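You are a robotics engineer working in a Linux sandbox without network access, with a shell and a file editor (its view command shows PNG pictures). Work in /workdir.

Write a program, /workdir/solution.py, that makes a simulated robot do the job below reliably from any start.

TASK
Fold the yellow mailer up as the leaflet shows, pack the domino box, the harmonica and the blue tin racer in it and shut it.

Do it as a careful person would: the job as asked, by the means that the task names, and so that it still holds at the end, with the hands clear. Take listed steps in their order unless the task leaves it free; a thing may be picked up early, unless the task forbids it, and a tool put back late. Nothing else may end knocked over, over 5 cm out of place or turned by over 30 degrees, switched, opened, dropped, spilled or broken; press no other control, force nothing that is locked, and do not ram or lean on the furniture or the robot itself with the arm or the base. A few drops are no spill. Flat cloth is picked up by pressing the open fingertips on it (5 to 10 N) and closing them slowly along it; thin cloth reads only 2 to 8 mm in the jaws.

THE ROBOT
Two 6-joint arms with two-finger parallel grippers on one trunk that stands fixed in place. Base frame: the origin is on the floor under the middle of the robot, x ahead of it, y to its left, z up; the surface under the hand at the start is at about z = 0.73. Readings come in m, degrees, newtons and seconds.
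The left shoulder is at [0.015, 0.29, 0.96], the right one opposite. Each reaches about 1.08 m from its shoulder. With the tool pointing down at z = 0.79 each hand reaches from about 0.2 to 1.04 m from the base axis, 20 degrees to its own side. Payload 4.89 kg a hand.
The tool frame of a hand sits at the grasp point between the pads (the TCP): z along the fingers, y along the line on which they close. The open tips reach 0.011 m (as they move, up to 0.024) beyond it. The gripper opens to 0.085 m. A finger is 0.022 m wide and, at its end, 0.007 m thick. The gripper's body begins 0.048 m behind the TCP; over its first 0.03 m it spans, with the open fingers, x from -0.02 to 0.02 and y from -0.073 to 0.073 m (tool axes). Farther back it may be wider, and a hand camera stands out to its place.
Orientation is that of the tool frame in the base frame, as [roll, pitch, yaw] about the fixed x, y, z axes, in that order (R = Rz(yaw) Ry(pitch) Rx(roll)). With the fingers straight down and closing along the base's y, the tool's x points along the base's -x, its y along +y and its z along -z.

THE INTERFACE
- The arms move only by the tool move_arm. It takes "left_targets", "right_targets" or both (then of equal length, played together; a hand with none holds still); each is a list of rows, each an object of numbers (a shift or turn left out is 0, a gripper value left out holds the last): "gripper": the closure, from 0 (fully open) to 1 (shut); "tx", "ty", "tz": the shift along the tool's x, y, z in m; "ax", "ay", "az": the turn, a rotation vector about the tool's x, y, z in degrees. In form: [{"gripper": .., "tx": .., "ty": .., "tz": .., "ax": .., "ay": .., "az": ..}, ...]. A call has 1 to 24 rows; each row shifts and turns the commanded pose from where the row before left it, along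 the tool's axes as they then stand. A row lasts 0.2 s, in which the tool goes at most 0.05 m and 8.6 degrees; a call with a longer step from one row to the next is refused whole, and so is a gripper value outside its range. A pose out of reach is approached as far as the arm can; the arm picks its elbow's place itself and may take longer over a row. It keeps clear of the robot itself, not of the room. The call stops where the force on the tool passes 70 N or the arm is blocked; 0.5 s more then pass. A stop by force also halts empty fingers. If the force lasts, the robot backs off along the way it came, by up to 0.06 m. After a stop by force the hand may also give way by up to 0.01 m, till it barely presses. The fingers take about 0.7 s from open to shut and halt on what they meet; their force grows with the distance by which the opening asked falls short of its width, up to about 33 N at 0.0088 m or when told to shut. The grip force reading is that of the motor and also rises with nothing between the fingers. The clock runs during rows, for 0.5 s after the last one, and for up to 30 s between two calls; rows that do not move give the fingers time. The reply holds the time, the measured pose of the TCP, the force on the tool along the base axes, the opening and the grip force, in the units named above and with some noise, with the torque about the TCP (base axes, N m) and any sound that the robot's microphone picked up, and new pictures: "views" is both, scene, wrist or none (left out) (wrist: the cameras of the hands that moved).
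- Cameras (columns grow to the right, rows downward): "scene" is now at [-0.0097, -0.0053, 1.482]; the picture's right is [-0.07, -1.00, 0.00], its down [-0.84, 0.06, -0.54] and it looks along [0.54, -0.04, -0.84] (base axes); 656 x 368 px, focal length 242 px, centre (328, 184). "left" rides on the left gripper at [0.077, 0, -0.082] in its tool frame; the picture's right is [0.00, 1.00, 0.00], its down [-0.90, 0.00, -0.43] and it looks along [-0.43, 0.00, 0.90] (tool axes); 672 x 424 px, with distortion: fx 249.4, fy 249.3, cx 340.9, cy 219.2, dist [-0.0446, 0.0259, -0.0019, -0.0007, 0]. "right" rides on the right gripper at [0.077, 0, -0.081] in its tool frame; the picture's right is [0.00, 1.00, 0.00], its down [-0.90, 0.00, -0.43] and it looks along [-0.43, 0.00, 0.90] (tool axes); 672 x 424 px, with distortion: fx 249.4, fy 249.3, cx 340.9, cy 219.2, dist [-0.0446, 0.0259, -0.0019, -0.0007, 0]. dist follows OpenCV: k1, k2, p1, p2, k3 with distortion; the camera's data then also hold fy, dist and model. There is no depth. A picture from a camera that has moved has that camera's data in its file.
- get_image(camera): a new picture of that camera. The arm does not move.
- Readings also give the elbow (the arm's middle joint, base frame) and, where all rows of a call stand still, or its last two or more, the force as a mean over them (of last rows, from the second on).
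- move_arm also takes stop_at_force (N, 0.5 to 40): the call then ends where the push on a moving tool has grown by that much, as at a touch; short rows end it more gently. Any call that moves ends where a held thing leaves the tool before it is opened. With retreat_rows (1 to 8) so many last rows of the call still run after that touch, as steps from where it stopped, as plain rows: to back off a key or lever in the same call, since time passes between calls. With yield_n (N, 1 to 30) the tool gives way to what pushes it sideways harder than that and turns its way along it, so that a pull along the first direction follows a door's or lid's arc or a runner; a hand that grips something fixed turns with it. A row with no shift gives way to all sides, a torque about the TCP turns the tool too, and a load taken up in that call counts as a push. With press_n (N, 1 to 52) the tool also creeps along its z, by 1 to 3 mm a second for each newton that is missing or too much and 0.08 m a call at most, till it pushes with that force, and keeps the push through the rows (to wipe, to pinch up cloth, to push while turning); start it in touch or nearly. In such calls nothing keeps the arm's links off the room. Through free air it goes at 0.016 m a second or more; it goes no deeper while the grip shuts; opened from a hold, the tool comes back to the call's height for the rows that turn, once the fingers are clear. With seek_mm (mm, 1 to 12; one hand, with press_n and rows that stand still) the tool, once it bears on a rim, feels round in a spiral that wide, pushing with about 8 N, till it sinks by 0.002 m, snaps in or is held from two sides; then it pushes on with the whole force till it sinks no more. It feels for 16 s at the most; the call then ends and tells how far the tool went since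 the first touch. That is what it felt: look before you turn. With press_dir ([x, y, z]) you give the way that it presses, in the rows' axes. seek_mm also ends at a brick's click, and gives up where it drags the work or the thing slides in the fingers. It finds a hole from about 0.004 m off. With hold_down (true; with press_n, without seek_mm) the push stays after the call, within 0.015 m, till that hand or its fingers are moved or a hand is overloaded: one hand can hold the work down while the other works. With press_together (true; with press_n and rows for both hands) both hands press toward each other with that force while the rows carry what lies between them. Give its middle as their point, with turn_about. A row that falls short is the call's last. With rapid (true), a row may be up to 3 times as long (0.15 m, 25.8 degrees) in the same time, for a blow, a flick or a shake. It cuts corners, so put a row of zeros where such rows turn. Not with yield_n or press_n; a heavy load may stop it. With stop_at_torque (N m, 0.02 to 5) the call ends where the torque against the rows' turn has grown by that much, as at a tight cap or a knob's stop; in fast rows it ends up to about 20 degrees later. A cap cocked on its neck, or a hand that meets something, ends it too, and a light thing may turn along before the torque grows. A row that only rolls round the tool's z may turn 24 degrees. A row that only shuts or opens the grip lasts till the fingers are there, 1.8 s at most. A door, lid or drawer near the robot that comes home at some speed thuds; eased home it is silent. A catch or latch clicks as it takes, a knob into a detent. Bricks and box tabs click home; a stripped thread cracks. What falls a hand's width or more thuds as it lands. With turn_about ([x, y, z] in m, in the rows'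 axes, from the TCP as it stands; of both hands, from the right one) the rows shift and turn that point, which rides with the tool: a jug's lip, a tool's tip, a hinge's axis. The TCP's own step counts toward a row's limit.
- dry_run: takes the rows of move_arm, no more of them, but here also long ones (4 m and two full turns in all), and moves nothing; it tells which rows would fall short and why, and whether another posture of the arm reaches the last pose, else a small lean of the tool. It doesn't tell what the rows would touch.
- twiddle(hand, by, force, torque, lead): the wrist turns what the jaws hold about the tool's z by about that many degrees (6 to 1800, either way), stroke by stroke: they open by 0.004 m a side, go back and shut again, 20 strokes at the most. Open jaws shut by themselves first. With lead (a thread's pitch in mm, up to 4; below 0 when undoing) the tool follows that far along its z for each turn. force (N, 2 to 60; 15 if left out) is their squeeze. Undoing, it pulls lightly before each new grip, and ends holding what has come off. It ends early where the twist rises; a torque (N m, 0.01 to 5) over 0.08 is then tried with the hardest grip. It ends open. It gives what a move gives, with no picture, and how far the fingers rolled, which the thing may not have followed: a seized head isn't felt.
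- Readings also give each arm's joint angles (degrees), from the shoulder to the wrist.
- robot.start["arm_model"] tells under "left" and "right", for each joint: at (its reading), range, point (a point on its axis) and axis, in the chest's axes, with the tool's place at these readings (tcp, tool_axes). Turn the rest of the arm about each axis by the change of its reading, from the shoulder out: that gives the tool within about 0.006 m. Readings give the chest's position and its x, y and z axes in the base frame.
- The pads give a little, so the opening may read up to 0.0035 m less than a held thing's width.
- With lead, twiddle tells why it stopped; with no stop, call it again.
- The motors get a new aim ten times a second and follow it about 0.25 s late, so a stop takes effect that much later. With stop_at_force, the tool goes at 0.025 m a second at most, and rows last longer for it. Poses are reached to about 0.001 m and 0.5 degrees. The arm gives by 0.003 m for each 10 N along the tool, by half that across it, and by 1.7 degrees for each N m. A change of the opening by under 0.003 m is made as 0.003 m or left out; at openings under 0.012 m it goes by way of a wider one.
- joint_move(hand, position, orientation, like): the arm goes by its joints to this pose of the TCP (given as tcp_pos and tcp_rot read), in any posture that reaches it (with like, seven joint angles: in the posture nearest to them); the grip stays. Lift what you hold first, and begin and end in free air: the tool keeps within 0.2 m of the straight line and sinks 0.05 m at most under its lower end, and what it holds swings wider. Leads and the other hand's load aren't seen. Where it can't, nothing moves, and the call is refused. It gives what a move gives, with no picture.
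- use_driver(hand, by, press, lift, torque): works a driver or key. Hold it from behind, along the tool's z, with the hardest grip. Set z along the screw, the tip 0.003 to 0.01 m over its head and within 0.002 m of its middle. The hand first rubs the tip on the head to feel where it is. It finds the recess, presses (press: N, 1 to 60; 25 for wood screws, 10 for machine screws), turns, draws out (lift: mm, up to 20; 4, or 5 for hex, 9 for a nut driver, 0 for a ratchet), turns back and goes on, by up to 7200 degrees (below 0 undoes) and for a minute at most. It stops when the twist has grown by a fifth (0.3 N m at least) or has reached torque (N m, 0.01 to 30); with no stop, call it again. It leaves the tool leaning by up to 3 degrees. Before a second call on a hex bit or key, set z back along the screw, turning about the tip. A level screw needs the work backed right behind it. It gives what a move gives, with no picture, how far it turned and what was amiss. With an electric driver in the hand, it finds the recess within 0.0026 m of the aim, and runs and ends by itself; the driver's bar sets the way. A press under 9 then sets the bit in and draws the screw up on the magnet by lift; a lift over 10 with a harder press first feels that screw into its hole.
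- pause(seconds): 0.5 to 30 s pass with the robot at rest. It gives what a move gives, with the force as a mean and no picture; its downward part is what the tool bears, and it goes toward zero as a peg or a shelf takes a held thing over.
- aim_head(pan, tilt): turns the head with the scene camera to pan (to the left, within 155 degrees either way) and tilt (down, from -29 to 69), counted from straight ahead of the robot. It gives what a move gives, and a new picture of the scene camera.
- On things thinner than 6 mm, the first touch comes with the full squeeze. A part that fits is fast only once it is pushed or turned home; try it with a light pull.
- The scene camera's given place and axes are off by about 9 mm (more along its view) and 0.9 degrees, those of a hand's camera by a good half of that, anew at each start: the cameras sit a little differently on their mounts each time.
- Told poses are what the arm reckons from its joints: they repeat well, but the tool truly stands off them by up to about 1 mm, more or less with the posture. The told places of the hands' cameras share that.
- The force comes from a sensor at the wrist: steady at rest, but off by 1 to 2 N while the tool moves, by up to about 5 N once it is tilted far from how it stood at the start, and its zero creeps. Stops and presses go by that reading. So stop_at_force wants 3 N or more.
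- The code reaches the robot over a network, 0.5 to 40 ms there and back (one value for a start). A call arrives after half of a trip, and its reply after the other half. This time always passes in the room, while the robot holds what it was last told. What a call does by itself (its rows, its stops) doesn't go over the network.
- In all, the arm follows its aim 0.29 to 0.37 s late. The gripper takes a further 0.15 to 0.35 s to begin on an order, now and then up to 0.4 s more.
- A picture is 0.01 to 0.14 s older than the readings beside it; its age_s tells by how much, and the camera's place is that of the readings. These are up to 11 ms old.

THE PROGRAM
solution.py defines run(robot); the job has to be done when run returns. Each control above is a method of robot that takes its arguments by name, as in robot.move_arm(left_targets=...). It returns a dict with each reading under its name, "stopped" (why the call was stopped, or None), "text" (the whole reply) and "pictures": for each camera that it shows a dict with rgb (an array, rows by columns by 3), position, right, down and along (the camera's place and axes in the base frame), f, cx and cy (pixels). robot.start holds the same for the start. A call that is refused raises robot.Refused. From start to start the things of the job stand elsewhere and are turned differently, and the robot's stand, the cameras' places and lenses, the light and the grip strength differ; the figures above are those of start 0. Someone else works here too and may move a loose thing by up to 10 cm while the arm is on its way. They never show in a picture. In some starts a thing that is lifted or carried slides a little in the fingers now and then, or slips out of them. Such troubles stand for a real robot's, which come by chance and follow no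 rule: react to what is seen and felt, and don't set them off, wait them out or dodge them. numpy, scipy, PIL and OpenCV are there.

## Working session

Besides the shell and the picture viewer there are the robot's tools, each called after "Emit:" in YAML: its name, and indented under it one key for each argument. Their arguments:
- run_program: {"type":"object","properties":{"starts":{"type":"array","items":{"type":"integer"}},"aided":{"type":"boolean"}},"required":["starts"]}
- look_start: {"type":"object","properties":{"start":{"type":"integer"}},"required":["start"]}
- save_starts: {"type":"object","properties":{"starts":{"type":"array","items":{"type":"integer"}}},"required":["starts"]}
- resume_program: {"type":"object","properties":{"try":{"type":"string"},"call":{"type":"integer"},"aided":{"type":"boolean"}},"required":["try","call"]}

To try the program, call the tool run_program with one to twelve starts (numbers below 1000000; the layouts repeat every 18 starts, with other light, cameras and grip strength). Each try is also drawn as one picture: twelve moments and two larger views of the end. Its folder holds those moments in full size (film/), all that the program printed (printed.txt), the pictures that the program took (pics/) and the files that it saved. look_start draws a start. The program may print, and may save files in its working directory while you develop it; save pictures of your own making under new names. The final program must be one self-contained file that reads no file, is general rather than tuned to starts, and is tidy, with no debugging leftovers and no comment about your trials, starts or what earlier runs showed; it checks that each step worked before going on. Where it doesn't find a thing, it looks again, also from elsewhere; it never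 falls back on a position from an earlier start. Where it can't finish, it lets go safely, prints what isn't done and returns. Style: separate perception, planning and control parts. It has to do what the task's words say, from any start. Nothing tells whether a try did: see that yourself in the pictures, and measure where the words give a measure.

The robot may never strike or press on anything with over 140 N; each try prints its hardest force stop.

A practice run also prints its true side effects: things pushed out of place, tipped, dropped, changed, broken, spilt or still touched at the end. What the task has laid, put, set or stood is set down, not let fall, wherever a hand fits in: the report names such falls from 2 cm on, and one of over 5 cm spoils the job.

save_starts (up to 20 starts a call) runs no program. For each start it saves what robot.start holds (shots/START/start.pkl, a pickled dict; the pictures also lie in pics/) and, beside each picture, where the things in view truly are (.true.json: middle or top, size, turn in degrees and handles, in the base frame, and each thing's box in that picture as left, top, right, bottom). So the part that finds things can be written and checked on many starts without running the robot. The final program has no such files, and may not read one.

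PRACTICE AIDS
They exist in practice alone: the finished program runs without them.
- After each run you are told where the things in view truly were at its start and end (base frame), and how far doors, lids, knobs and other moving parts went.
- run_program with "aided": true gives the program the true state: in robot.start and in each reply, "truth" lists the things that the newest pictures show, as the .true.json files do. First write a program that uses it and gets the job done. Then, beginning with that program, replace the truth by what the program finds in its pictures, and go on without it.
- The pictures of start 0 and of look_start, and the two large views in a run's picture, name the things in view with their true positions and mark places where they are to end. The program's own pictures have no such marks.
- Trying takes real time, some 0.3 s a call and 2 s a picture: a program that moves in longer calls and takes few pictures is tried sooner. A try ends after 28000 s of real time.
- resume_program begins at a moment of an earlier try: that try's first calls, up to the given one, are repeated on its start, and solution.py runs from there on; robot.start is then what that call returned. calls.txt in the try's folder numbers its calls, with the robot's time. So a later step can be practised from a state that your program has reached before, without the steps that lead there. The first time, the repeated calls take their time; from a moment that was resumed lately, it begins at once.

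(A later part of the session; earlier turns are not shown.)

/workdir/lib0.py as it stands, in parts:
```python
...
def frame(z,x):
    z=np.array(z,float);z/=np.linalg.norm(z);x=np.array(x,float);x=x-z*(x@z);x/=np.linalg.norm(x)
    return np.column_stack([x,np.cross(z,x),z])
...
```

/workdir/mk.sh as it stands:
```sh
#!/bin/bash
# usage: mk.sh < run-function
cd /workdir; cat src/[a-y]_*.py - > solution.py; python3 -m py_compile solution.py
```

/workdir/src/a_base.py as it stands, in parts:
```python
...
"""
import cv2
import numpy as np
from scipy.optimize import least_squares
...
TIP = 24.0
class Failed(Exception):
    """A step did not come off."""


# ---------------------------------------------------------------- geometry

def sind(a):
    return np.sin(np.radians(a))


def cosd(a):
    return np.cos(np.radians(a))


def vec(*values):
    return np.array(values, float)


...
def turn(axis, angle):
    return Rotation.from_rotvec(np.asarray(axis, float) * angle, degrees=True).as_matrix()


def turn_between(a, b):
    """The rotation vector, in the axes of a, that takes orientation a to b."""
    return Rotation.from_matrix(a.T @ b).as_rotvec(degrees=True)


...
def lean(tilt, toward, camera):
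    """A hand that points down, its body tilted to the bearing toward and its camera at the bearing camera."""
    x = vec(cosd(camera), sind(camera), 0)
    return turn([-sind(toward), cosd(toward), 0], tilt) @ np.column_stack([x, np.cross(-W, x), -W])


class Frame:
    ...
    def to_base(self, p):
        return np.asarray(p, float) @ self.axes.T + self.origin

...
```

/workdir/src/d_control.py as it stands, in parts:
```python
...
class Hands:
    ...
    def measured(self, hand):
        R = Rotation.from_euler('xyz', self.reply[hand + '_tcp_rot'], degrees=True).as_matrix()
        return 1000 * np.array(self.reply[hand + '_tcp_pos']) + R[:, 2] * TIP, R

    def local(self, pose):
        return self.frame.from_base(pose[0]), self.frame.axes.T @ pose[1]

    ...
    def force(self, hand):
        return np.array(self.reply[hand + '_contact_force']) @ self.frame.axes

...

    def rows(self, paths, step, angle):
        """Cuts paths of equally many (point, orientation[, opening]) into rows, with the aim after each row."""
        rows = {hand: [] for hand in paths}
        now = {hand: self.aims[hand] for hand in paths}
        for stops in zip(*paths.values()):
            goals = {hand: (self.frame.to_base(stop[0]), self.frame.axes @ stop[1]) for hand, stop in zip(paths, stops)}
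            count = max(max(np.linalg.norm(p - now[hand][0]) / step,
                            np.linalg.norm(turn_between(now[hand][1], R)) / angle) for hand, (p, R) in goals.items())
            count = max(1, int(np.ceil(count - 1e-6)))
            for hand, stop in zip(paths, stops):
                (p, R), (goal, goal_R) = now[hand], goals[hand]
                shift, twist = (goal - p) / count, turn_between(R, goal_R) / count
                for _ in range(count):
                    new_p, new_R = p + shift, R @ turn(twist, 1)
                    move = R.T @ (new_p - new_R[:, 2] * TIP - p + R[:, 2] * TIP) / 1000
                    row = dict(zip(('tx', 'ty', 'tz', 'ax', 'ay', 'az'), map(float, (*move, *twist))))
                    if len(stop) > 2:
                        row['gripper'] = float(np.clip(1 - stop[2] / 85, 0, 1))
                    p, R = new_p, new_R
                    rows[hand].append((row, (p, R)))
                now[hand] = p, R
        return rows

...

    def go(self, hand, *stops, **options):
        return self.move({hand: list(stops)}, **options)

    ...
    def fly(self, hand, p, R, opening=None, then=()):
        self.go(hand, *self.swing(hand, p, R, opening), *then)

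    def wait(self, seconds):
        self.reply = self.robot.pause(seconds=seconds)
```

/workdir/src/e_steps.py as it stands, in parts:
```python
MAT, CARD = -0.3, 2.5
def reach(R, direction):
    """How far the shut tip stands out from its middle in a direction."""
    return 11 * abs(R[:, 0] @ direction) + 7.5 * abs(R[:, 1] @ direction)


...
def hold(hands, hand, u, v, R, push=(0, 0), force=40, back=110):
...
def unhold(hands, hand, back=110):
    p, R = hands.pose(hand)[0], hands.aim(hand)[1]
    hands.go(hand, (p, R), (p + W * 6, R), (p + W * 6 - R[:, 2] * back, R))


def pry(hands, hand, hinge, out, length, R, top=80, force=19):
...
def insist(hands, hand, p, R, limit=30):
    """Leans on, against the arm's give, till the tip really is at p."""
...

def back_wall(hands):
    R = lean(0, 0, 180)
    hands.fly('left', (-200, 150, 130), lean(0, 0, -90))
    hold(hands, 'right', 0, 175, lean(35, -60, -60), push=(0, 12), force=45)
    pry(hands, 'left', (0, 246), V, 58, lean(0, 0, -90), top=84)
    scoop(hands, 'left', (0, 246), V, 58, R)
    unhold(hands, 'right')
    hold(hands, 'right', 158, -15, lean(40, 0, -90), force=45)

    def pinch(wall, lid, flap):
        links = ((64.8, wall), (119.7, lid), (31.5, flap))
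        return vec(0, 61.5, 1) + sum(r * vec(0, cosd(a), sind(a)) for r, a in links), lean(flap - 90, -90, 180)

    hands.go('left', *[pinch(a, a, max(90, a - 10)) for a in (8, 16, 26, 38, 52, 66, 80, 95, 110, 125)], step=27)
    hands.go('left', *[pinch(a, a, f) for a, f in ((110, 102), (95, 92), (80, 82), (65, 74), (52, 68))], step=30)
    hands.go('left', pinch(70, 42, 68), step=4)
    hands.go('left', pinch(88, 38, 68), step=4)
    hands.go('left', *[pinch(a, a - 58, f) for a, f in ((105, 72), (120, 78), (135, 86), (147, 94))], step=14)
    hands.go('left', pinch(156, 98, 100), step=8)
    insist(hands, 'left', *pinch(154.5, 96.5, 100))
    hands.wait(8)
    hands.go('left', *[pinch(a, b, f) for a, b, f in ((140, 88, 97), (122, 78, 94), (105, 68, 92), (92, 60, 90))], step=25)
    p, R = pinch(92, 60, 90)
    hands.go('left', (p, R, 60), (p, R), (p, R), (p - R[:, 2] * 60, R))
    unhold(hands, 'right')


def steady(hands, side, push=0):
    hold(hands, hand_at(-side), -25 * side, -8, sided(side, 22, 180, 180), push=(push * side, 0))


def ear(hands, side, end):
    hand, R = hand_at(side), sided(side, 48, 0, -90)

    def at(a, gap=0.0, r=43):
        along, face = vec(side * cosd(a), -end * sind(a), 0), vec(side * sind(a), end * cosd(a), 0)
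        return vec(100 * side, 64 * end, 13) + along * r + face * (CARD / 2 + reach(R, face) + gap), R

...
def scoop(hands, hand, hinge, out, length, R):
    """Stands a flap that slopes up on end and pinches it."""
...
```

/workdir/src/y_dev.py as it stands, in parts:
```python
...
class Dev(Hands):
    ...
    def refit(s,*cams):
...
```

View /workdir/start0/pics/000_scene.png

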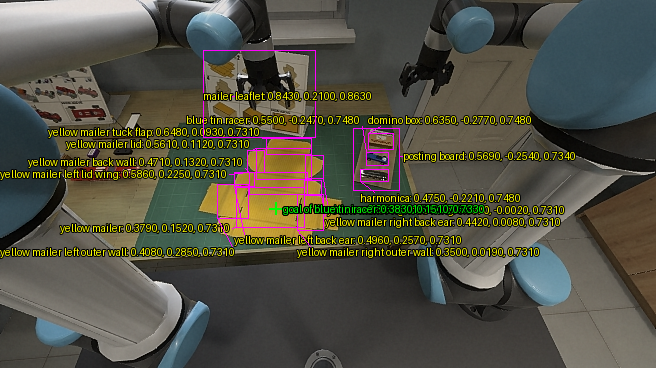

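```bash
cd /workdir && cat runs/019_start14/printed.txt | cut -c1-170 | head -80; cat runs/019_start14/calls.txt | cut -c1-110 | head -70; ls runs/019_start14 runs/019_start14/film; tail -20 solution.py
```

```text
TRUTH (array([-213.,  440.,    1.]), -91.0, 0) rfe=-0 riw=0 rwt=0 row=0 fw=0 rbe=0 llw=0 l=-0 tf=-0 lbe=0 bw=-0
wait      37.1 l [30.1 44.3  8.2] e [ 0.6  9.1 15.3] F [ 2. 10. 44.] w0   fw=155 lfe=-61
wait      37.1 r [ 30.5 -23.1  25.6] e [-1.9 -0.5  3.5] F [-2. -2.  5.] w0   fw=155 lfe=-61
TRUTH (array([-0.4, -0.7,  1. ]), -91.0, 0) bw=0 rfe=-33 l=-0 fw=91 lbe=0 rbe=0 llw=-0 rlw=0 tf=-0 row=0 low=0 rwt=-0
back_wall 46.8 l [-200.4  150.4  129.6] e [-0.4  0.4 -0.4] F [ 0. -0.  0.] w0   l=-0 lbe=0
hold      49.2 r [ -1.4 174.4  14.4] e [-1.4 -0.6 -0.1] F [ 0. -2.  1.] w0   bw=0 l=-0 tf=-0 lbe=0
hold      51.2 r [ -2.5 175.4   8.6] e [-2.5 -3.7 15.6] F [  7. -14.  31.] w0   bw=-0 l=0 tf=0 lbe=0
hold      52.2 r [ -2.5 175.4   8.7] e [-4.5 -3.3 20. ] F [  3. -14.  38.] w0   bw=-0 l=0 tf=0 lbe=0
hold      53.0 r [ -2.4 175.4   8.7] e [-5.3 -2.5 22. ] F [  0. -11.  42.] w0   bw=-0 l=0 tf=0 lbe=0
pry       56.3 l [ -0.4 321.    2.5] e [-0.4 -0.  -0.5] F [0. 0. 0.] w0   bw=-0 l=0 tf=0 lbe=0
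pry       58.3 l [ -0.  317.5   1.4] e [-0.   9.   2.4] F [ 3. 24.  0.] w0   bw=-0 l=0 tf=1 lbe=0
pry       59.1 l [ -0.  317.3   0.4] e [-0.   7.1  1.4] F [ 2. 20.  1.] w0   bw=-0 l=0 tf=1 lbe=0
pry       62.7 l [ -0.  265.3  59.1] e [-0.   2.8  7.2] F [ 1.  5. 14.] w0   bw=-0 l=0 tf=84 lbe=0
pry       63.7 l [ -0.1 267.5  70.5] e [-0.1  0.1 -0.6] F [-0.  0. -0.] w0   bw=-0 l=0 tf=40 lbe=0
scoop     66.9 l [  0.2 280.2   9.5] e [ 0.2  0.2 -0.5] F [0. 0. 1.] w60   bw=-0 l=0 tf=40 lbe=0
scoop     68.3 l [ -0.  232.8  24.5] e [-0.   0.5 -0.3] F [ 0.  3. -0.] w60   bw=-0 l=0 tf=76 lbe=0
scoop     70.0 l [ -0.2 247.1  31.2] e [-0.2  1.1 -1.8] F [-0.  5.  0.] w3   bw=-0 l=0 tf=91 lbe=0
unhold    71.6 r [ 28.  121.2 103.6] e [-1.1  0.3 -1.1] F [-0. -2. -0.] w0   bw=-0 l=0 tf=90 lbe=0
hold      76.1 r [157.1 -15.   12.8] e [-0.9  0.  -0.3] F [ 0. -2.  1.] w0   bw=-0 l=0 tf=89 lbe=0
hold      77.9 r [157.3 -15.3   5. ] e [-0.7 -0.3 13.5] F [-0. -8. 39.] w0   bw=-0 l=0 tf=89 lbe=0
hold      78.7 r [157.3 -15.2   5.1] e [-0.6  2.1 15.4] F [ 0. -3. 41.] w0   bw=-0 l=0 tf=89 lbe=0
hold      79.5 r [157.3 -15.3   5. ] e [-0.7  3.1 16.6] F [ 1. -1. 45.] w0   bw=-0 l=0 tf=90 lbe=0
back_wall 83.9 l [  0.  -57.1 180.2] e [ 0.   0.6 -0.5] F [ 1.  3. -0.] w3   bw=121 l=6 tf=-12
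back_wall 86.5 l [ -0.6 187.1 175.8] e [-0.6  0.2  0.2] F [-2.  1.  1.] w3   bw=51 l=1 tf=15 lbe=0
back_wall 87.5 l [ -0.9 187.6 174.9] e [-0.9  3.2  3.7] F [-4.  7.  8.] w3   bw=51 l=1 tf=16 lbe=0
back_wall 88.9 l [ -1.1 179.  180.7] e [-1.1  9.1 12. ] F [-2. 19. 25.] w3   bw=54 l=1 tf=15 lbe=0
back_wall 92.3 l [ -0.2   7.5 188.7] e [-0.2  0.4  1.3] F [-1. -0.  4.] w3   bw=71 l=56 tf=-33 lbe=0
back_wall 94.0 l [ -0.2 -20.4 177.8] e [-0.2 -0.5  0.8] F [-0. -1.  4.] w3   bw=80 l=56 tf=-37
insist    95.0 l [ -0.2 -15.8 179. ] e [-0.4 -0.4  1. ] F [-2. -1.  5.] w3   bw=78 l=58 tf=-35
wait      103.5 l [ -0.2 -15.8 178.7] e [-0.4 -0.4  0.7] F [-1. -1.  4.] w3   bw=78 l=58 tf=-36
wait      103.5 r [157.3 -15.4   5. ] e [-0.7  3.  16.6] F [ 1. -2. 45.] w0   bw=78 l=58 tf=-36
back_wall 105.7 l [ -0.4 118.9 200.9] e [-0.4 -0.2 -0. ] F [-1. -1.  0.] w3   bw=49 l=34 tf=7 lbe=0
back_wall 108.1 l [  0.2 118.7 261. ] e [ 0.2 -0.4  0.1] F [ 0. -0. -0.] w60   bw=49 l=32 tf=6
unhold    109.7 r [227.5 -15.4  94.5] e [-0.5  0.  -0.8] F [-0. -2.  1.] w0   bw=49 l=32 tf=6
TRUTH (array([-0.4, -0.2,  2. ]), -90.0, 0) riw=0 rwt=1 row=-0 rfe=-33 rbe=0 rlw=0 llw=0 lfe=-33 liw=-0 lwt=-0 tf=6
wait      130.8 l [-24.7  -7.8   6.3] e [-0.5  2.4 13.4] F [ 1. -2. 39.] w0   fw=87 bw=49 rfe=156 rbe=0 lfe=-33 lbe=0
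wait      130.8 r [ 66.1 -34.   13.3] e [-1.1 -0.8  0.3] F [ 1. -1.  2.] w0   fw=87 bw=49 rfe=156 rbe=0 lfe=-33 lbe=0
wait      145.3 l [-24.7  -7.8   6.3] e [-0.5  2.4 13.4] F [ 1. -2. 39.] w0   fw=86 bw=34 rfe=92 rbe=117 lfe=-33 lbe=0
wait      145.3 r [65.5 32.6 12.8] e [-1.7 -0.5 -0.2] F [ 1. -3.  2.] w0   fw=86 bw=34 rfe=92 rbe=117 lfe=-33 lbe=0
TRUTH (array([ 0.1, -0. ,  1. ]), -90.0, 0) riw=0 rwt=1 row=0 rfe=92 rbe=68 rlw=0 lfe=-33 liw=-0 lwt=-0 low=0 llw=0
wait      173.3 l [-66.9 -33.2  13.6] e [ 0.3 -0.   0.6] F [0. 2. 1.] w0   fw=86 bw=40 rfe=92 rbe=68 lfe=156 lbe=0
wait      173.3 r [23.7 -8.8  6.5] e [-2.8  2.2 18.1] F [ 3. -0. 39.] w0   fw=86 bw=40 rfe=92 rbe=68 lfe=156 lbe=0
wait      187.9 l [-66.9  33.   14. ] e [ 0.3 -0.2  1. ] F [-0. -0. -0.] w0   fw=86 bw=33 rfe=92 rbe=68 lfe=92 lbe=116
wait      187.9 r [23.7 -8.8  6.5] e [-2.8  2.2 18.1] F [ 2. -1. 39.] w0   fw=86 bw=33 rfe=92 rbe=68 lfe=92 lbe=116
TRUTH (array([-0.7, -0.3,  1. ]), -90.0, 0) liw=-0 lwt=-0 low=0 lfe=92 lbe=67 llw=0 rfe=92 riw=-0 rwt=1 rbe=68 row=0
TRUTH (array([-0.3,  0.7,  1. ]), -90.0, 0) fw=86 rfe=92 liw=30 bw=40 row=0 rbe=68 lwt=1 lfe=92 rwt=1 low=40 llw=0
roll_side 224.5 l [-242.7   -0.6   74.8] e [ 0.3 -0.6  0.5] F [-0. -1. -0.] w63   fw=86 bw=40 lfe=92 lbe=67 low=40 lwt=1 liw=30
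roll_side 226.9 l [-150.4   -0.5  112.4] e [ 1.4 -0.5 -0.9] F [-1. -0. -0.] w62   fw=86 bw=40 lfe=92 lbe=71 low=68 lwt=3 liw=43
roll_side 229.3 l [-111.6   -0.3   98.4] e [ 0.4 -0.3 -0.7] F [-1.  0.  1.] w63   fw=86 bw=40 lfe=92 lbe=80 low=78 lwt=6 liw=60
roll_side 231.1 l [-94.1  -0.6  68.6] e [ 0.9 -0.6 -0.7] F [-0.  1.  2.] w58   fw=86 bw=37 lfe=92 lbe=84 low=81 lwt=11 liw=89
roll_side 232.5 l [-91.6  -0.2  56.7] e [ 0.4 -0.2  0.2] F [ 0. -0.  2.] w52   fw=86 bw=36 lfe=92 lbe=83 low=82 lwt=11 liw=102
roll_side 234.3 l [-89.3  -0.2  46.7] e [0. 0. 0.] F [ 1. -1.  2.] w44 stopped in row 4 (left hand): the held thing left the tool;   fw=86 bw=34 lfe=92 lbe=87 low=87 lwt=
FAILED the left hand did not get through: stopped in row 4 (left hand): the held thing left the tool; the commanded pose is now the measured one
TRUTH (array([-0.6,  0.2,  1. ]), -90.0, 0) liw=114 lwt=11 low=87 lfe=92 fw=86 rfe=92 lbe=87 bw=34 row=0 rbe=68 rwt=1 llw=0 l=30 riw=-0
1 0.0 s get_image
2 2.3 s move_arm
3 2.3 s get_image
4 7.5 s move_arm
5 9.5 s move_arm
6 10.5 s move_arm
7 11.3 s move_arm
8 13.3 s move_arm
9 15.3 s move_arm
10 16.1 s move_arm
11 19.8 s move_arm
12 20.8 s move_arm
13 22.4 s move_arm
14 25.6 s move_arm
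15 26.8 s move_arm
16 27.8 s move_arm
17 28.6 s move_arm
18 37.1 s pause
19 40.6 s move_arm
20 42.2 s move_arm
21 42.2 s get_image
22 46.8 s move_arm
23 49.2 s move_arm
24 51.2 s move_arm
25 52.2 s move_arm
26 53.0 s move_arm
27 56.3 s move_arm
28 58.3 s move_arm
29 59.1 s move_arm
30 62.7 s move_arm
31 63.7 s move_arm
32 66.9 s move_arm
33 68.3 s move_arm
34 70.0 s move_arm
35 71.6 s move_arm
36 76.1 s move_arm
37 77.9 s move_arm
38 78.7 s move_arm
39 79.5 s move_arm
40 83.9 s move_arm
41 86.5 s move_arm
42 87.5 s move_arm
43 88.9 s move_arm
44 92.3 s move_arm
45 94.0 s move_arm
46 95.0 s move_arm
47 103.5 s pause
48 105.7 s move_arm
49 108.1 s move_arm
50 109.7 s move_arm
51 112.4 s move_arm
52 112.4 s get_image
53 112.4 s get_image
54 114.6 s move_arm
55 116.4 s move_arm
56 117.2 s move_arm
57 119.2 s move_arm
58 124.3 s move_arm
59 130.8 s pause
60 132.8 s move_arm
61 134.6 s move_arm
62 138.8 s move_arm
63 145.3 s pause
64 147.3 s move_arm
65 148.9 s move_arm
66 151.9 s move_arm
67 152.0 s get_image
68 156.4 s move_arm
69 158.2 s move_arm
70 159.2 s move_arm
runs/019_start14:
calls.txt
film
film.png
pics
printed.txt
solution.py

runs/019_start14/film:
00_0s.png
01_13s.png
02_37s.png
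03_49s.png
04_68s.png
05_89s.png
06_110s.png
07_131s.png
08_152s.png
09_188s.png
10_218s.png
11_234s.png
@guard
def run(h):
    h.refit(); h.watch=['fw','lfe']; h.quiet=True
    front_wall(h)
    h.refit(); h.watch=['bw','l','tf','lbe']; h.quiet=False
    back_wall(h); h.quiet=True
    h.fly('left',(-200,-20,220),lean(0,0,-150))
    h.refit('scene','left'); h.watch=['fw','bw','rfe','rbe','lfe','lbe']
    for side in (1,-1):
        steady(h,side)
        for end in (-1,1): ear(h,side,end)
        unhold(h,hand_at(-side))
        h.fly(hand_at(-side),(-200*side,-20,150),lean(0,0,-90))
        h.refit()
    h.watch=['fw','bw','lfe','lbe','low','lwt','liw']
    steady(h,-1,7)
    raise_side(h,-1); h.refit('scene','left'); h.quiet=False
    roll_side(h,-1)
    unhold(h,'right')
    h.refit('scene','left','right')
```

```bash
cd /workdir && python3 - <<'E'
import re
s=open('src/d_control.py').read()
a=s.index('    def rows(self'); b=s.index('    def go(self')
new='''    def cut(self, paths, step, angle):
        """Cuts paths of equally many (point, orientation[, opening]) into short steps in the base frame."""
        steps = {hand: [(*self.aims[hand], None)] for hand in paths}
        for stops in zip(*paths.values()):
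            legs = {}
            for hand, (p, R, *opening) in zip(paths, stops):
                start, start_R, last = steps[hand][-1]
                legs[hand] = (start, start_R, self.frame.to_base(p) - start, turn_between(start_R, self.frame.axes @ R),
                              opening[0] if opening else last)
            count = max(max(np.linalg.norm(leg[2]) / step, np.linalg.norm(leg[3]) / angle) for leg in legs.values())
            count = max(1, int(np.ceil(count - 1e-6)))
            for hand, (p, R, shift, twist, opening) in legs.items():
                steps[hand] += [(p + shift * k / count, R @ turn(twist, k / count), opening) for k in range(1, count + 1)]
        return {hand: steps[hand][1:] for hand in steps}

    def rows(self, hand, steps):
        (p, R), rows = self.aims[hand], []
        for new_p, new_R, opening in steps:
            shift = R.T @ (new_p - new_R[:, 2] * TIP - p + R[:, 2] * TIP) / 1000
            rows.append(dict(zip(('tx', 'ty', 'tz', 'ax', 'ay', 'az'), map(float, (*shift, *turn_between(R, new_R))))))
            if opening is not None:
                rows[-1]['gripper'] = float(np.clip(1 - opening / 85, 0, 1))
            p, R = new_p, new_R
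        return rows

    def play(self, steps, **options):
        try:
            self.reply = self.robot.move_arm(**{hand + '_targets': self.rows(hand, steps[hand]) for hand in steps}, **options)
        except self.robot.Refused as refusal:
            raise Failed(f'a move was refused: {refusal}')
        for hand in steps:
            self.aims[hand] = self.measured(hand) if self.reply['stopped'] else steps[hand][-1][:2]
        return self.reply['stopped']

    def move(self, paths, step=44.0, angle=8.5, carrying=False, **options):
        """Plays the paths, a dict by hand. Tells whether a touch that was asked for ended them."""
        steps = self.cut(paths, step, angle)
        while all(steps.values()):
            stopped = self.play({hand: steps[hand][:24] for hand in steps}, **options)
            if stopped and 'left the tool' in stopped:
                if carrying:
                    raise Slipped('the thing slipped from the fingers')
                row = int(re.search(r'row (\\d+)', stopped).group(1))
                rest = {hand: [(*self.local(s), *([] if s[2] is None else s[2:])) for s in steps[hand][row - 1:]]
                        for hand in steps}
                return self.move(rest, step, angle, **options)
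            if stopped and 'stop_at_force' in options:
                return True
            if stopped:
                raise Failed(f'a hand was stopped: {stopped}')
            steps = {hand: steps[hand][24:] for hand in steps}
            for hand in filter(self.lags, steps):
                self.play({hand: [(*self.aims[hand], None)] * 2})
                if self.lags(hand):
                    self.aims[hand] = self.measured(hand)
                    raise Failed(f'the {hand} hand fell short')
        return False

    def lags(self, hand):
        (p, R), (aim, aim_R), load = self.measured(hand), self.aims[hand], np.linalg.norm(self.force(hand))
        return np.linalg.norm(p - aim) > 5 + load / 1.5 or np.linalg.norm(turn_between(R, aim_R)) > 3 + load / 8

'''
open('src/d_control.py','w').write(s[:a]+new+s[b:])
s=open('src/a_base.py').read()
s=s.replace('import cv2\n','import re\n\nimport cv2\n').replace('''    """A step did not come off."""
''','''    """A step did not come off."""


class Slipped(Failed):
    """A carried thing has left the fingers."""
''')
open('src/a_base.py','w').write(s)
s=open('src/e_steps.py').read()
a=s.index('def back_wall'); b=s.index('def steady')
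new='''def back_wall(hands):
    R = lean(0, 0, 180)
    hands.fly('left', (-200, 150, 130), lean(0, 0, -90))
    hold(hands, 'right', 0, 175, lean(35, -60, -60), push=(0, 12), force=45)
    pry(hands, 'left', (0, 246), V, 58, lean(0, 0, -90), top=84)
    scoop(hands, 'left', (0, 246), V, 58, R)
    unhold(hands, 'right')
    hold(hands, 'right', 62, -33, lean(14, 0, -90), push=(0, 5), force=45)

    def pinch(a):
        flap = max(90, a - 10)
        return vec(0, 61.5 + 184.5 * cosd(a) + 31.5 * cosd(flap), 1 + 184.5 * sind(a) + 31.5 * sind(flap)), lean(flap - 90, -90, 180)

    hands.go('left', *map(pinch, (8, 16, 26, 38, 52, 66, 80, 92, 104)), step=27)
    hands.wait(2)
    hands.go('left', *map(pinch, (92, 80, 68)), step=30)
    p = pinch(68)[0]
    hands.go('left', (p, R, 60), (p, R), (p, R), (p + W * 60, R))
    R = lean(45, 115, 115)

    def at(a, r=52):
        face = vec(0, sind(a), -cosd(a))
        return vec(45, 61.5 + r * cosd(a), 1.25 + r * sind(a)) + face * (CARD / 2 + reach(R, face)), R

    hands.go('left', (vec(-230, 150, 260), lean(0, 0, 180), 0))
    hands.fly('left', (-230, 150, 60), R, 0, then=[(vec(0, 150, 45), R)])
    hands.go('left', (vec(45, 120, 45), R), at(75), step=14)
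    hands.go('left', *map(at, (90, 100, 110)), step=10)
    hands.go('left', *map(at, (120, 130)), step=10)
    hands.go('left', *map(at, (140, 150, 158)), step=10, views='both')
    insist(hands, 'left', *at(157))
    hands.wait(8)
    hands.go('left', *map(at, (140, 122, 105, 87, 75)), (vec(0, 150, 45), R), (vec(-230, 150, 60), R), step=25)
    unhold(hands, 'right')


'''
open('src/e_steps.py','w').write(s[:a]+new+s[b:])
E
./mk.sh <<'E'
@guard
def run(h):
    h.refit(); h.watch=['bw','l','tf','lbe','fw']; h.quiet=False
    back_wall(h); h.quiet=True
    h.fly('left',(-200,-20,220),lean(0,0,-150))
    h.refit('scene','left')
E
```

```text
(no output)
```

Emit:
resume_program:
  try: "runs/019_start14"
  call: 21
  aided: true

```text
start 14: the program ran to its end; ended at 100 s after 31 calls; force stops 1, the hardest at 74 N; side effects: toy box left dust is still touched; picture: runs/020_start14/film.png
truly, at the start (base frame, m): yellow mailer middle [0.44, 0.213, 0.731], turned -91.0 degrees; domino box middle [0.547, -0.209, 0.748], turned -55.0 degrees; yellow mailer inside top [0.444, 0.213, 0.733], turned -91.0 degrees; harmonica middle [0.692, -0.12, 0.748], turned -54.0 degrees; blue tin racer middle [0.624, -0.162, 0.748], turned -64.0 degrees; posting board middle [0.607, -0.173, 0.734], turned -58.0 degrees; yellow mailer right inner wall middle [0.438, 0.005, 0.731], turned to 0.0 degrees (shut 90.0, open 0.0); yellow mailer left lid wing middle [0.628, 0.327, 0.731], turned to 0.0 degrees (shut 90.0, open 0.0); yellow mailer lid middle [0.626, 0.211, 0.731], turned to -0.0 degrees (shut 90.0, open 0.0); yellow mailer tuck flap middle [0.715, 0.21, 0.731], turned to -0.0 degrees (shut 90.0, open 0.0); yellow mailer left back ear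 middle [0.534, 0.339, 0.731], turned to 0.0 degrees (shut 90.0, open 0.0); yellow mailer back wall middle [0.534, 0.212, 0.731], turned to -0.0 degrees (shut 90.0, open 0.0); yellow mailer right wall top middle [0.438, 0.041, 0.731], turned to 0.0 degrees (shut 90.0, open 0.0); mailer leaflet middle [0.902, 0.213, 0.863], turned -85.0 degrees; yellow mailer right back ear middle [0.531, 0.084, 0.731], turned to 0.0 degrees (shut 90.0, open 0.0); yellow mailer right lid wing middle [0.626, 0.094, 0.731], turned to 0.0 degrees (shut 90.0, open 0.0)
truly, at the end (base frame, m): yellow mailer middle [0.392, 0.163, 0.732], turned -109.0 degrees; domino box middle [0.547, -0.209, 0.748], turned -55.0 degrees; yellow mailer inside top [0.396, 0.161, 0.733], turned -109.0 degrees; harmonica middle [0.692, -0.12, 0.748], turned -54.0 degrees; yellow mailer back wall middle [0.453, 0.141, 0.764], turned to 84.2 degrees (shut 90.0, open 0.0); yellow mailer left lid wing middle [0.536, 0.234, 0.84], turned to 15.2 degrees (shut 90.0, open 0.0); yellow mailer lid middle [0.501, 0.124, 0.834], turned to -45.6 degrees (shut 90.0, open 0.0); yellow mailer front wall middle [0.335, 0.183, 0.764], turned to 91.4 degrees (shut 90.0, open 0.0); yellow mailer left back ear middle [0.496, 0.262, 0.763], turned to 0.1 degrees (shut 90.0, open 0.0); yellow mailer right back ear middle [0.412, 0.021, 0.763], turned to -1.4 degrees (shut 90.0, open 0.0); yellow mailer right outer wall middle [0.347, 0.034, 0.732], turned to 0.7 degrees (shut 90.0, open 0.0); yellow mailer tuck flap middle [0.564, 0.102, 0.891], turned to 5.2 degrees (shut 90.0, open 0.0); yellow mailer right front ear middle [0.28, 0.072, 0.763], turned to -33.1 degrees (shut 90.0, open 0.0); yellow mailer right wall top middle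 [0.335, 0.001, 0.732], turned to 1.1 degrees (shut 90.0, open 0.0); yellow mailer right lid wing middle [0.463, 0.015, 0.834], turned to 0.5 degrees (shut 90.0, open 0.0); yellow mailer left outer wall middle [0.438, 0.291, 0.732], turned to -0.4 degrees (shut 90.0, open 0.0)
truly, parts that move: yellow mailer right inner wall turns from 90 (shut) to 0 (open) degrees: 0 at the start, 0 to 0 on the way, -0 at the end; yellow mailer left lid wing turns from 90 (shut) to 0 (open) degrees: 0 at the start, 0 to 28.9 on the way, 15.2 at the end; yellow mailer lid turns from 90 (shut) to 0 (open) degrees: -0 at the start, -94.2 to 8.2 on the way, -45.6 at the end; yellow mailer tuck flap turns from 90 (shut) to 0 (open) degrees: -0 at the start, -12.8 to 90.9 on the way, 5.2 at the end; yellow mailer left back ear turns from 90 (shut) to 0 (open) degrees: 0 at the start, -2 to 0.1 on the way, 0.1 at the end; yellow mailer back wall turns from 90 (shut) to 0 (open) degrees: -0 at the start, -0.1 to 135.8 on the way, 84.2 at the end; yellow mailer right wall top turns from 90 (shut) to 0 (open) degrees: 0 at the start, 0 to 1.1 on the way, 1.1 at the end; yellow mailer right back ear turns from 90 (shut) to 0 (open) degrees: 0 at the start, -9.4 to 0.1 on the way, -1.4 at the end
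pry       60.0 l [  0.9 317.6   1.2] e [0.9 9.2 2.2] F [ 3. 28.  1.] w0   bw=-0 l=0 tf=1 lbe=0 fw=91
pry       60.8 l [  0.8 317.4   0.4] e [0.8 6.  1.4] F [ 2. 19.  1.] w0   bw=-0 l=0 tf=0 lbe=0 fw=91
pry       64.4 l [  0.5 264.5  59.1] e [0.5 1.8 6. ] F [-0.  5. 14.] w0   bw=-0 l=0 tf=85 lbe=0 fw=91
pry       65.4 l [  0.8 265.3  69.9] e [ 0.3 -1.2 -1.2] F [-0.  0.  0.] w0   bw=-0 l=0 tf=41 lbe=0 fw=91
scoop     69.4 l [  1.  279.1   8.9] e [ 1.  -0.9 -1.1] F [-0. -0.  1.] w60   bw=-0 l=0 tf=41 lbe=0 fw=91
scoop     70.8 l [  1.6 232.3  24. ] e [ 1.6  0.  -0.8] F [ 1.  2. -1.] w60   bw=-0 l=0 tf=77 lbe=0 fw=91
scoop     72.2 l [  1.3 247.   31.4] e [ 1.3  1.  -1.6] F [1. 6. 0.] w3   bw=-0 l=0 tf=91 lbe=0 fw=91
unhold    74.0 r [ 30.9 120.4 104.8] e [ 0.  -0.5 -0.1] F [ 0. -2. -0.] w0   bw=-0 l=0 tf=90 lbe=0 fw=91
hold      76.4 r [ 62.5 -33.2  10. ] e [ 0.5 -0.2 -0. ] F [ 0. -1.  1.] w0   bw=-0 l=0 tf=89 fw=91
hold      78.4 r [ 62.4 -32.9   2.6] e [ 0.4 -1.7 14.1] F [  7. -10.  33.] w0   bw=-0 l=0 tf=89 fw=91
hold      79.4 r [ 62.3 -32.9   2.6] e [-1.8 -0.  17.7] F [ 3. -8. 41.] w0   bw=-0 l=0 tf=90 fw=91
hold      80.2 r [ 62.3 -32.9   2.6] e [-2.7  0.9 18.9] F [ 0. -6. 42.] w0   bw=-0 l=0 tf=90 fw=91
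back_wall 84.0 l [  1.   13.6 210.3] e [ 1.  -1.1 -1.2] F [2. 1. 2.] w3   bw=99 l=8 tf=-13 fw=91
wait      86.5 l [  1.   14.  210.5] e [ 1.  -0.7 -1. ] F [-0.  1.  2.] w3   bw=99 l=8 tf=-13 fw=91
wait      86.5 r [ 62.3 -32.8   2.6] e [-2.7  1.  18.9] F [ 0. -5. 43.] w0   bw=99 l=8 tf=-13 fw=91
back_wall 88.3 l [  1.  130.  203.1] e [ 1.  -0.6 -0.5] F [-1.  0.  2.] w3   bw=65 l=4 tf=20 fw=91
back_wall 90.7 l [  1.3 129.6 262.8] e [ 1.3 -1.  -0.8] F [ 0.  0. -0.] w60   bw=46 l=1 tf=16 fw=91
back_wall 92.5 l [-229.   149.4  259.4] e [ 1.  -0.6 -0.6] F [ 0.  0. -0.] w0   bw=46 l=1 fw=91
back_wall 96.3 l [ -1.6 154.3  47.4] e [-1.6  4.3  2.4] F [-12.  13.   5.] w0   bw=61 l=-16 tf=4 lbe=0 fw=90
back_wall 98.3 l [39.8 96.2 49.1] e [-5.2  8.6  1. ] F [-19.  28.  -3.] w0   bw=136 l=-94 lbe=-2 fw=91
back_wall 99.6 l [36.6 85.1 54.2] e [0. 0. 0.] F [-1.  0. -3.] w0 stopped in row 4 (right hand): the force on the tool passed   bw=86 l=-47 tf=5 lbe=0 fw=92
FAILED a hand was stopped: stopped in row 4 (right hand): the force on the tool passed its limit at 74 N (the readings are from after the stop); the commanded pose is now the measured one
TRUTH (array([ 50.1, -46.7,   2. ]), -109.0, 0) bw=84 llw=15 l=-46 fw=91 lbe=0 rbe=-1 row=1 tf=5 rfe=-33 rwt=1 rlw=0 low=-0
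```

```bash
cd /workdir && ls runs/020_start14/film runs/020_start14/pics; cat tmp/mont.py; python3 tmp/mont.py 2 $(ls runs/020_start14/film/* | tail -4)
```

```text
runs/020_start14/film:
00_0s.png
01_13s.png
02_20s.png
03_37s.png
04_42s.png
05_42s.png
06_58s.png
07_64s.png
08_76s.png
09_91s.png
10_96s.png
11_100s.png

runs/020_start14/pics:
028_scene.json
028_scene.png
029_scene.json
029_scene.png
065_scene.json
065_scene.png
066_left.json
066_left.png
067_right.json
067_right.png
import sys,cv2,numpy as np
ims=[cv2.imread(f) for f in sys.argv[2:]]; n=int(sys.argv[1]); H=max(i.shape[0] for i in ims); Wd=max(i.shape[1] for i in ims)
ims=[cv2.copyMakeBorder(i,0,H-i.shape[0],0,Wd-i.shape[1],0) for i in ims]
while len(ims)%n: ims.append(ims[0]*0)
cv2.imwrite('/workdir/tmp/a.png',np.vstack([np.hstack(ims[k:k+n]) for k in range(0,len(ims),n)]))
```

View /workdir/tmp/a.png

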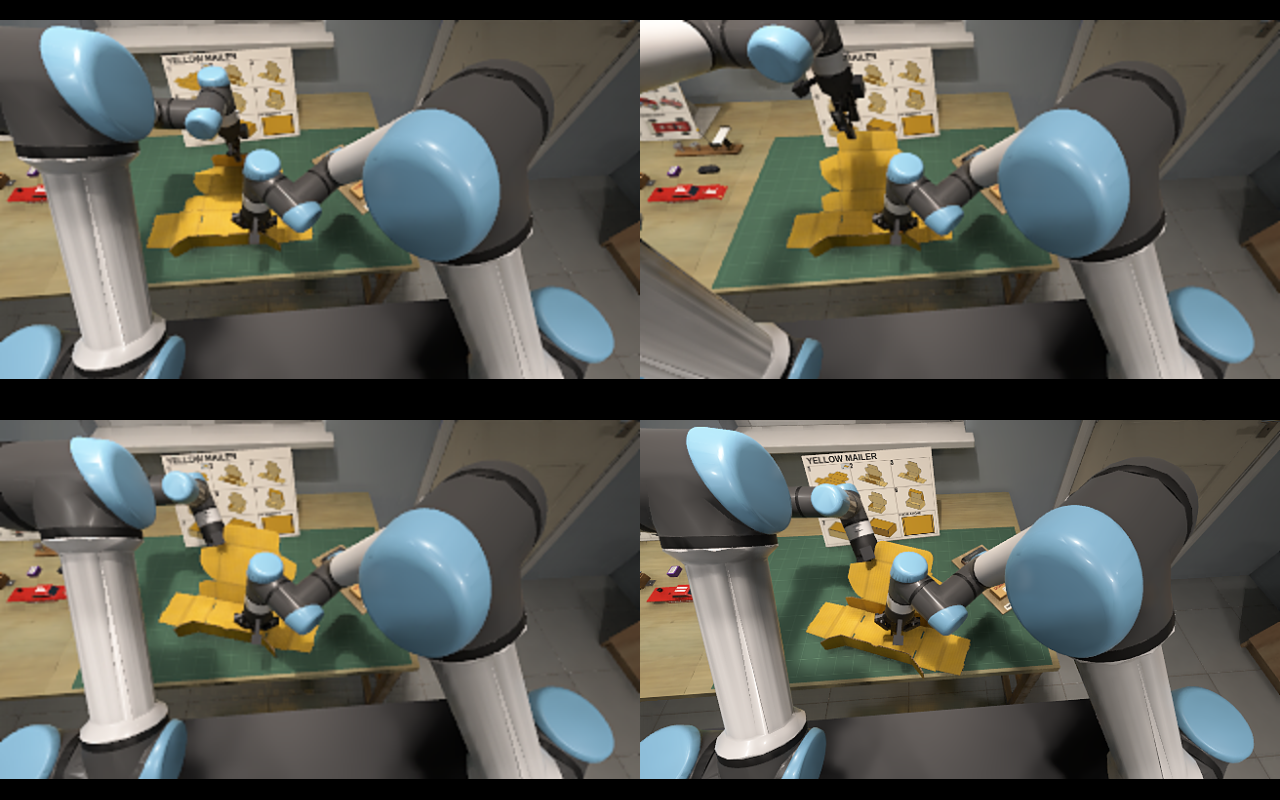

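```bash
cd /workdir && python3 - <<'E'
s=open('src/e_steps.py').read()
a=s.index('def back_wall'); b=s.index('def steady')
new='''def back_wall(hands):
    R = lean(0, 0, 180)
    hands.fly('left', (-200, 150, 130), lean(0, 0, -90))
    hold(hands, 'right', 0, 175, lean(35, -60, -60), push=(0, 12), force=45)
    pry(hands, 'left', (0, 246), V, 58, lean(0, 0, -90), top=84)
    scoop(hands, 'left', (0, 246), V, 58, R)
    unhold(hands, 'right')
    hold(hands, 'right', 158, -15, lean(40, 0, -90), force=45)

    def pinch(wall, lid, flap):
        links = ((64.8, wall), (119.7, lid), (31.5, flap))
        return vec(0, 61.5, 1) + sum(r * vec(0, cosd(a), sind(a)) for r, a in links), lean(flap - 90, -90, 180)

    hands.go('left', *[pinch(a, a, max(90, a - 10)) for a in (8, 16, 26, 38, 52, 66, 80, 95, 110, 125, 140)], step=27)
    hands.wait(4)
    hands.go('left', *[pinch(a, a, f) for a, f in ((125, 118), (110, 106), (95, 94), (80, 82), (65, 70))], step=30)
    hands.go('left', *[pinch(a, a, f) for a, f in ((52, 60),)], step=30)
    hands.go('left', *[pinch(a, a, f) for a, f in ((42, 55),)], step=30)
    hands.go('left', pinch(58, 33, 55), step=4)
    hands.go('left', pinch(68, 28, 55), step=4)
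    hands.go('left', pinch(78, 26, 55), step=4)
    hands.go('left', *[pinch(a, a - 52, f) for a, f in ((92, 62), (105, 70), (120, 78))], step=14)
    hands.go('left', *[pinch(a, a - 52, f) for a, f in ((135, 88), (147, 98))], step=14)
    hands.go('left', pinch(156, 104, 105), step=8)
    insist(hands, 'left', *pinch(154.5, 102.5, 105))
    hands.wait(8)
    hands.go('left', *[pinch(a, b, f) for a, b, f in ((140, 92, 98), (122, 82, 94), (105, 72, 92), (92, 64, 90))], step=25)
    p, R = pinch(92, 64, 90)
    hands.go('left', (p, R, 60), (p, R), (p, R), (p - R[:, 2] * 60, R))
    unhold(hands, 'right')


'''
open('src/e_steps.py','w').write(s[:a]+new+s[b:])
E
./mk.sh <<'E'
@guard
def run(h):
    h.refit(); h.watch=['bw','l','tf','lbe','fw']; h.quiet=False
    back_wall(h); h.quiet=True
    h.fly('left',(-200,-20,220),lean(0,0,-150))
    h.refit('scene','left')
E
```

```text
(no output)
```

Emit:
resume_program:
  try: "runs/019_start14"
  call: 21
  aided: true

```text
start 14: the program ran to its end; ended at 87 s after 25 calls; force stops 0; side effects: toy box right side is still touched; toy box right roll is still touched; picture: runs/021_start14/film.png
truly, at the start (base frame, m): yellow mailer middle [0.44, 0.213, 0.731], turned -91.0 degrees; domino box middle [0.547, -0.209, 0.748], turned -55.0 degrees; yellow mailer inside top [0.444, 0.213, 0.733], turned -91.0 degrees; harmonica middle [0.692, -0.12, 0.748], turned -54.0 degrees; blue tin racer middle [0.624, -0.162, 0.748], turned -64.0 degrees; posting board middle [0.607, -0.173, 0.734], turned -58.0 degrees; yellow mailer right inner wall middle [0.438, 0.005, 0.731], turned to 0.0 degrees (shut 90.0, open 0.0); yellow mailer left lid wing middle [0.628, 0.327, 0.731], turned to 0.0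 degrees (shut 90.0, open 0.0); yellow mailer lid middle [0.626, 0.211, 0.731], turned to -0.0 degrees (shut 90.0, open 0.0); yellow mailer tuck flap middle [0.715, 0.21, 0.731], turned to -0.0 degrees (shut 90.0, open 0.0); yellow mailer left back ear middle [0.534, 0.339, 0.731], turned to 0.0 degrees (shut 90.0, open 0.0); yellow mailer back wall middle [0.534, 0.212, 0.731], turned to -0.0 degrees (shut 90.0, open 0.0); yellow mailer right wall top middle [0.438, 0.041, 0.731], turned to 0.0 degrees (shut 90.0, open 0.0); mailer leaflet middle [0.902, 0.213, 0.863], turned -85.0 degrees; yellow mailer right back ear middle [0.531, 0.084, 0.731], turned to 0.0 degrees (shut 90.0, open 0.0); yellow mailer right lid wing middle [0.626, 0.094, 0.731], turned to 0.0 degrees (shut 90.0, open 0.0)
truly, at the end (base frame, m): yellow mailer middle [0.441, 0.213, 0.732], turned -91.0 degrees; domino box middle [0.547, -0.209, 0.748], turned -55.0 degrees; yellow mailer inside top [0.445, 0.213, 0.733], turned -91.0 degrees; harmonica middle [0.692, -0.12, 0.748], turned -54.0 degrees; blue tin racer middle [0.624, -0.162, 0.748], turned -64.0 degrees; yellow mailer right wall top middle [0.439, 0.042, 0.731], turned to 0.5 degrees (shut 90.0, open 0.0); yellow mailer right inner wall middle [0.438, 0.006, 0.732], turned to -0.0 degrees (shut 90.0, open 0.0); yellow mailer right outer wall middle [0.439, 0.077, 0.731], turned to -0.1 degrees (shut 90.0, open 0.0); yellow mailer right front ear middle [0.363, 0.091, 0.763], turned to -32.8 degrees (shut 90.0, open 0.0); yellow mailer right back ear middle [0.532, 0.085, 0.732], turned to 0.1 degrees (shut 90.0, open 0.0); yellow mailer front wall middle [0.38, 0.214, 0.764], turned to 91.1 degrees (shut 90.0, open 0.0); yellow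 mailer left front ear middle [0.366, 0.337, 0.763], turned to -32.8 degrees (shut 90.0, open 0.0); yellow mailer back wall middle [0.535, 0.212, 0.732], turned to -0.1 degrees (shut 90.0, open 0.0); yellow mailer right lid wing middle [0.627, 0.095, 0.732], turned to 0.5 degrees (shut 90.0, open 0.0); yellow mailer left outer wall middle [0.442, 0.349, 0.732], turned to 0.0 degrees (shut 90.0, open 0.0); yellow mailer left wall top middle [0.442, 0.385, 0.732], turned to -0.0 degrees (shut 90.0, open 0.0)
truly, parts that move: yellow mailer right inner wall turns from 90 (shut) to 0 (open) degrees: 0 at the start, 0 to 0 on the way, -0 at the end; yellow mailer left lid wing turns from 90 (shut) to 0 (open) degrees: 0 at the start, 0 to 0.4 on the way, 0.4 at the end; yellow mailer lid turns from 90 (shut) to 0 (open) degrees: -0 at the start, -0.1 to 0.1 on the way, 0 at the end; yellow mailer tuck flap turns from 90 (shut) to 0 (open) degrees: -0 at the start, -0 to 6.4 on the way, 6.4 at the end; yellow mailer left back ear turns from 90 (shut) to 0 (open) degrees: 0 at the start, 0 to 0.1 on the way, 0.1 at the end; yellow mailer back wall turns from 90 (shut) to 0 (open) degrees: -0 at the start, -0.1 to 0.1 on the way, -0.1 at the end; yellow mailer right wall top turns from 90 (shut) to 0 (open) degrees: 0 at the start, 0 to 0.5 on the way, 0.5 at the end; yellow mailer right back ear turns from 90 (shut) to 0 (open) degrees: 0 at the start, 0 to 0.2 on the way, 0.1 at the end
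TRUTH (array([-213.,  439.,    1.]), -91.0, 0) bw=0 rfe=-33 l=-0 fw=91 lbe=0 rbe=0 llw=-0 rlw=0 tf=-0 row=0 low=0 rwt=-0
back_wall 46.8 l [-199.4  149.6  129.9] e [ 0.6 -0.4 -0.1] F [ 0. -0. -0.] w0   l=-0 lbe=0 fw=91
hold      50.1 r [ -0.1 174.4  14.5] e [-0.1 -0.6  0. ] F [ 1. -2.  0.] w0   bw=0 l=-0 tf=-0 lbe=0 fw=91
hold      52.1 r [ -0.6 175.6   8.6] e [-0.6 -3.5 15.6] F [  6. -13.  31.] w0   bw=-0 l=0 tf=0 lbe=0 fw=91
hold      53.1 r [ -0.6 175.6   8.6] e [-2.4 -3.3 19.8] F [  2. -13.  37.] w0   bw=-0 l=0 tf=0 lbe=0 fw=91
hold      53.9 r [ -0.6 175.6   8.6] e [-3.2 -2.8 22.2] F [ -0. -11.  40.] w0   bw=-0 l=0 tf=0 lbe=0 fw=91
hold      54.7 r [ -0.6 175.5   8.5] e [-3.2 -3.2 23.6] F [  3. -11.  42.] w0   bw=-0 l=0 tf=0 lbe=0 fw=91
pry       58.0 l [  1.4 319.8   2.7] e [ 1.4 -1.2 -0.3] F [0. 0. 1.] w0   bw=-0 l=0 tf=0 lbe=0 fw=91
pry       60.0 l [  1.2 317.6   1.3] e [1.2 9.1 2.3] F [ 3. 27.  1.] w0   bw=-0 l=0 tf=1 lbe=0 fw=91
pry       60.8 l [  1.2 317.5   0.5] e [1.2 6.2 1.5] F [ 2. 19.  1.] w0   bw=-0 l=0 tf=1 lbe=0 fw=91
pry       64.4 l [  1.2 261.5  51.8] e [ 1.2 -1.2 -1.2] F [-0.  0. -0.] w0   bw=-0 l=0 tf=6 lbe=0 fw=91
pry       65.4 l [  2.2 262.3  62.9] e [ 1.  -1.2 -0.9] F [-1.  0.  0.] w0   bw=-0 l=0 tf=6 lbe=0 fw=91
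scoop     68.6 l [  1.5 278.9   9.4] e [ 1.5 -1.1 -0.6] F [0. 0. 0.] w60   bw=-0 l=0 tf=6 lbe=0 fw=91
scoop     70.0 l [  0.9 231.3  24.3] e [ 0.9 -1.  -0.5] F [ 0. -0. -0.] w60   bw=-0 l=0 tf=6 lbe=0 fw=91
scoop     71.4 l [  0.7 245.3  31.8] e [ 0.7 -0.7 -1.2] F [ 0. -0. -0.] w0   bw=-0 l=0 tf=6 lbe=0 fw=91
unhold    73.0 r [ 31.6 119.5 104. ] e [ 0.7 -1.5 -0.6] F [-0. -1. -0.] w0   bw=-0 l=0 tf=6 lbe=0 fw=91
hold      76.6 r [158.3 -16.2  12.6] e [ 0.3 -1.2 -0.4] F [ 1. -2.  1.] w0   bw=-0 l=0 tf=6 lbe=0 fw=91
hold      78.4 r [158.5 -15.3   5. ] e [ 0.5 -0.3 13.5] F [ 1. -8. 36.] w0   bw=-0 l=0 tf=6 lbe=0 fw=91
hold      79.2 r [158.6 -15.3   4.9] e [ 0.3  2.  16.1] F [ 1. -4. 42.] w0   bw=-0 l=0 tf=6 lbe=0 fw=91
hold      80.0 r [158.6 -15.4   4.9] e [ 0.1  3.1 16.9] F [ 1. -1. 45.] w0   bw=-0 l=0 tf=6 lbe=0 fw=91
back_wall 86.8 l [  0.3 -87.8 154.1] e [0. 0. 0.] F [ 1. -0.  2.] w0   bw=-0 l=0 fw=91
FAILED the left hand fell short
TRUTH (array([-0.4,  1.8,  2. ]), -91.0, 0) rwt=0 riw=-0 row=-0 rfe=-33 rbe=0 fw=91 lfe=-33 bw=-0 rlw=0 low=0 lwt=-0
```

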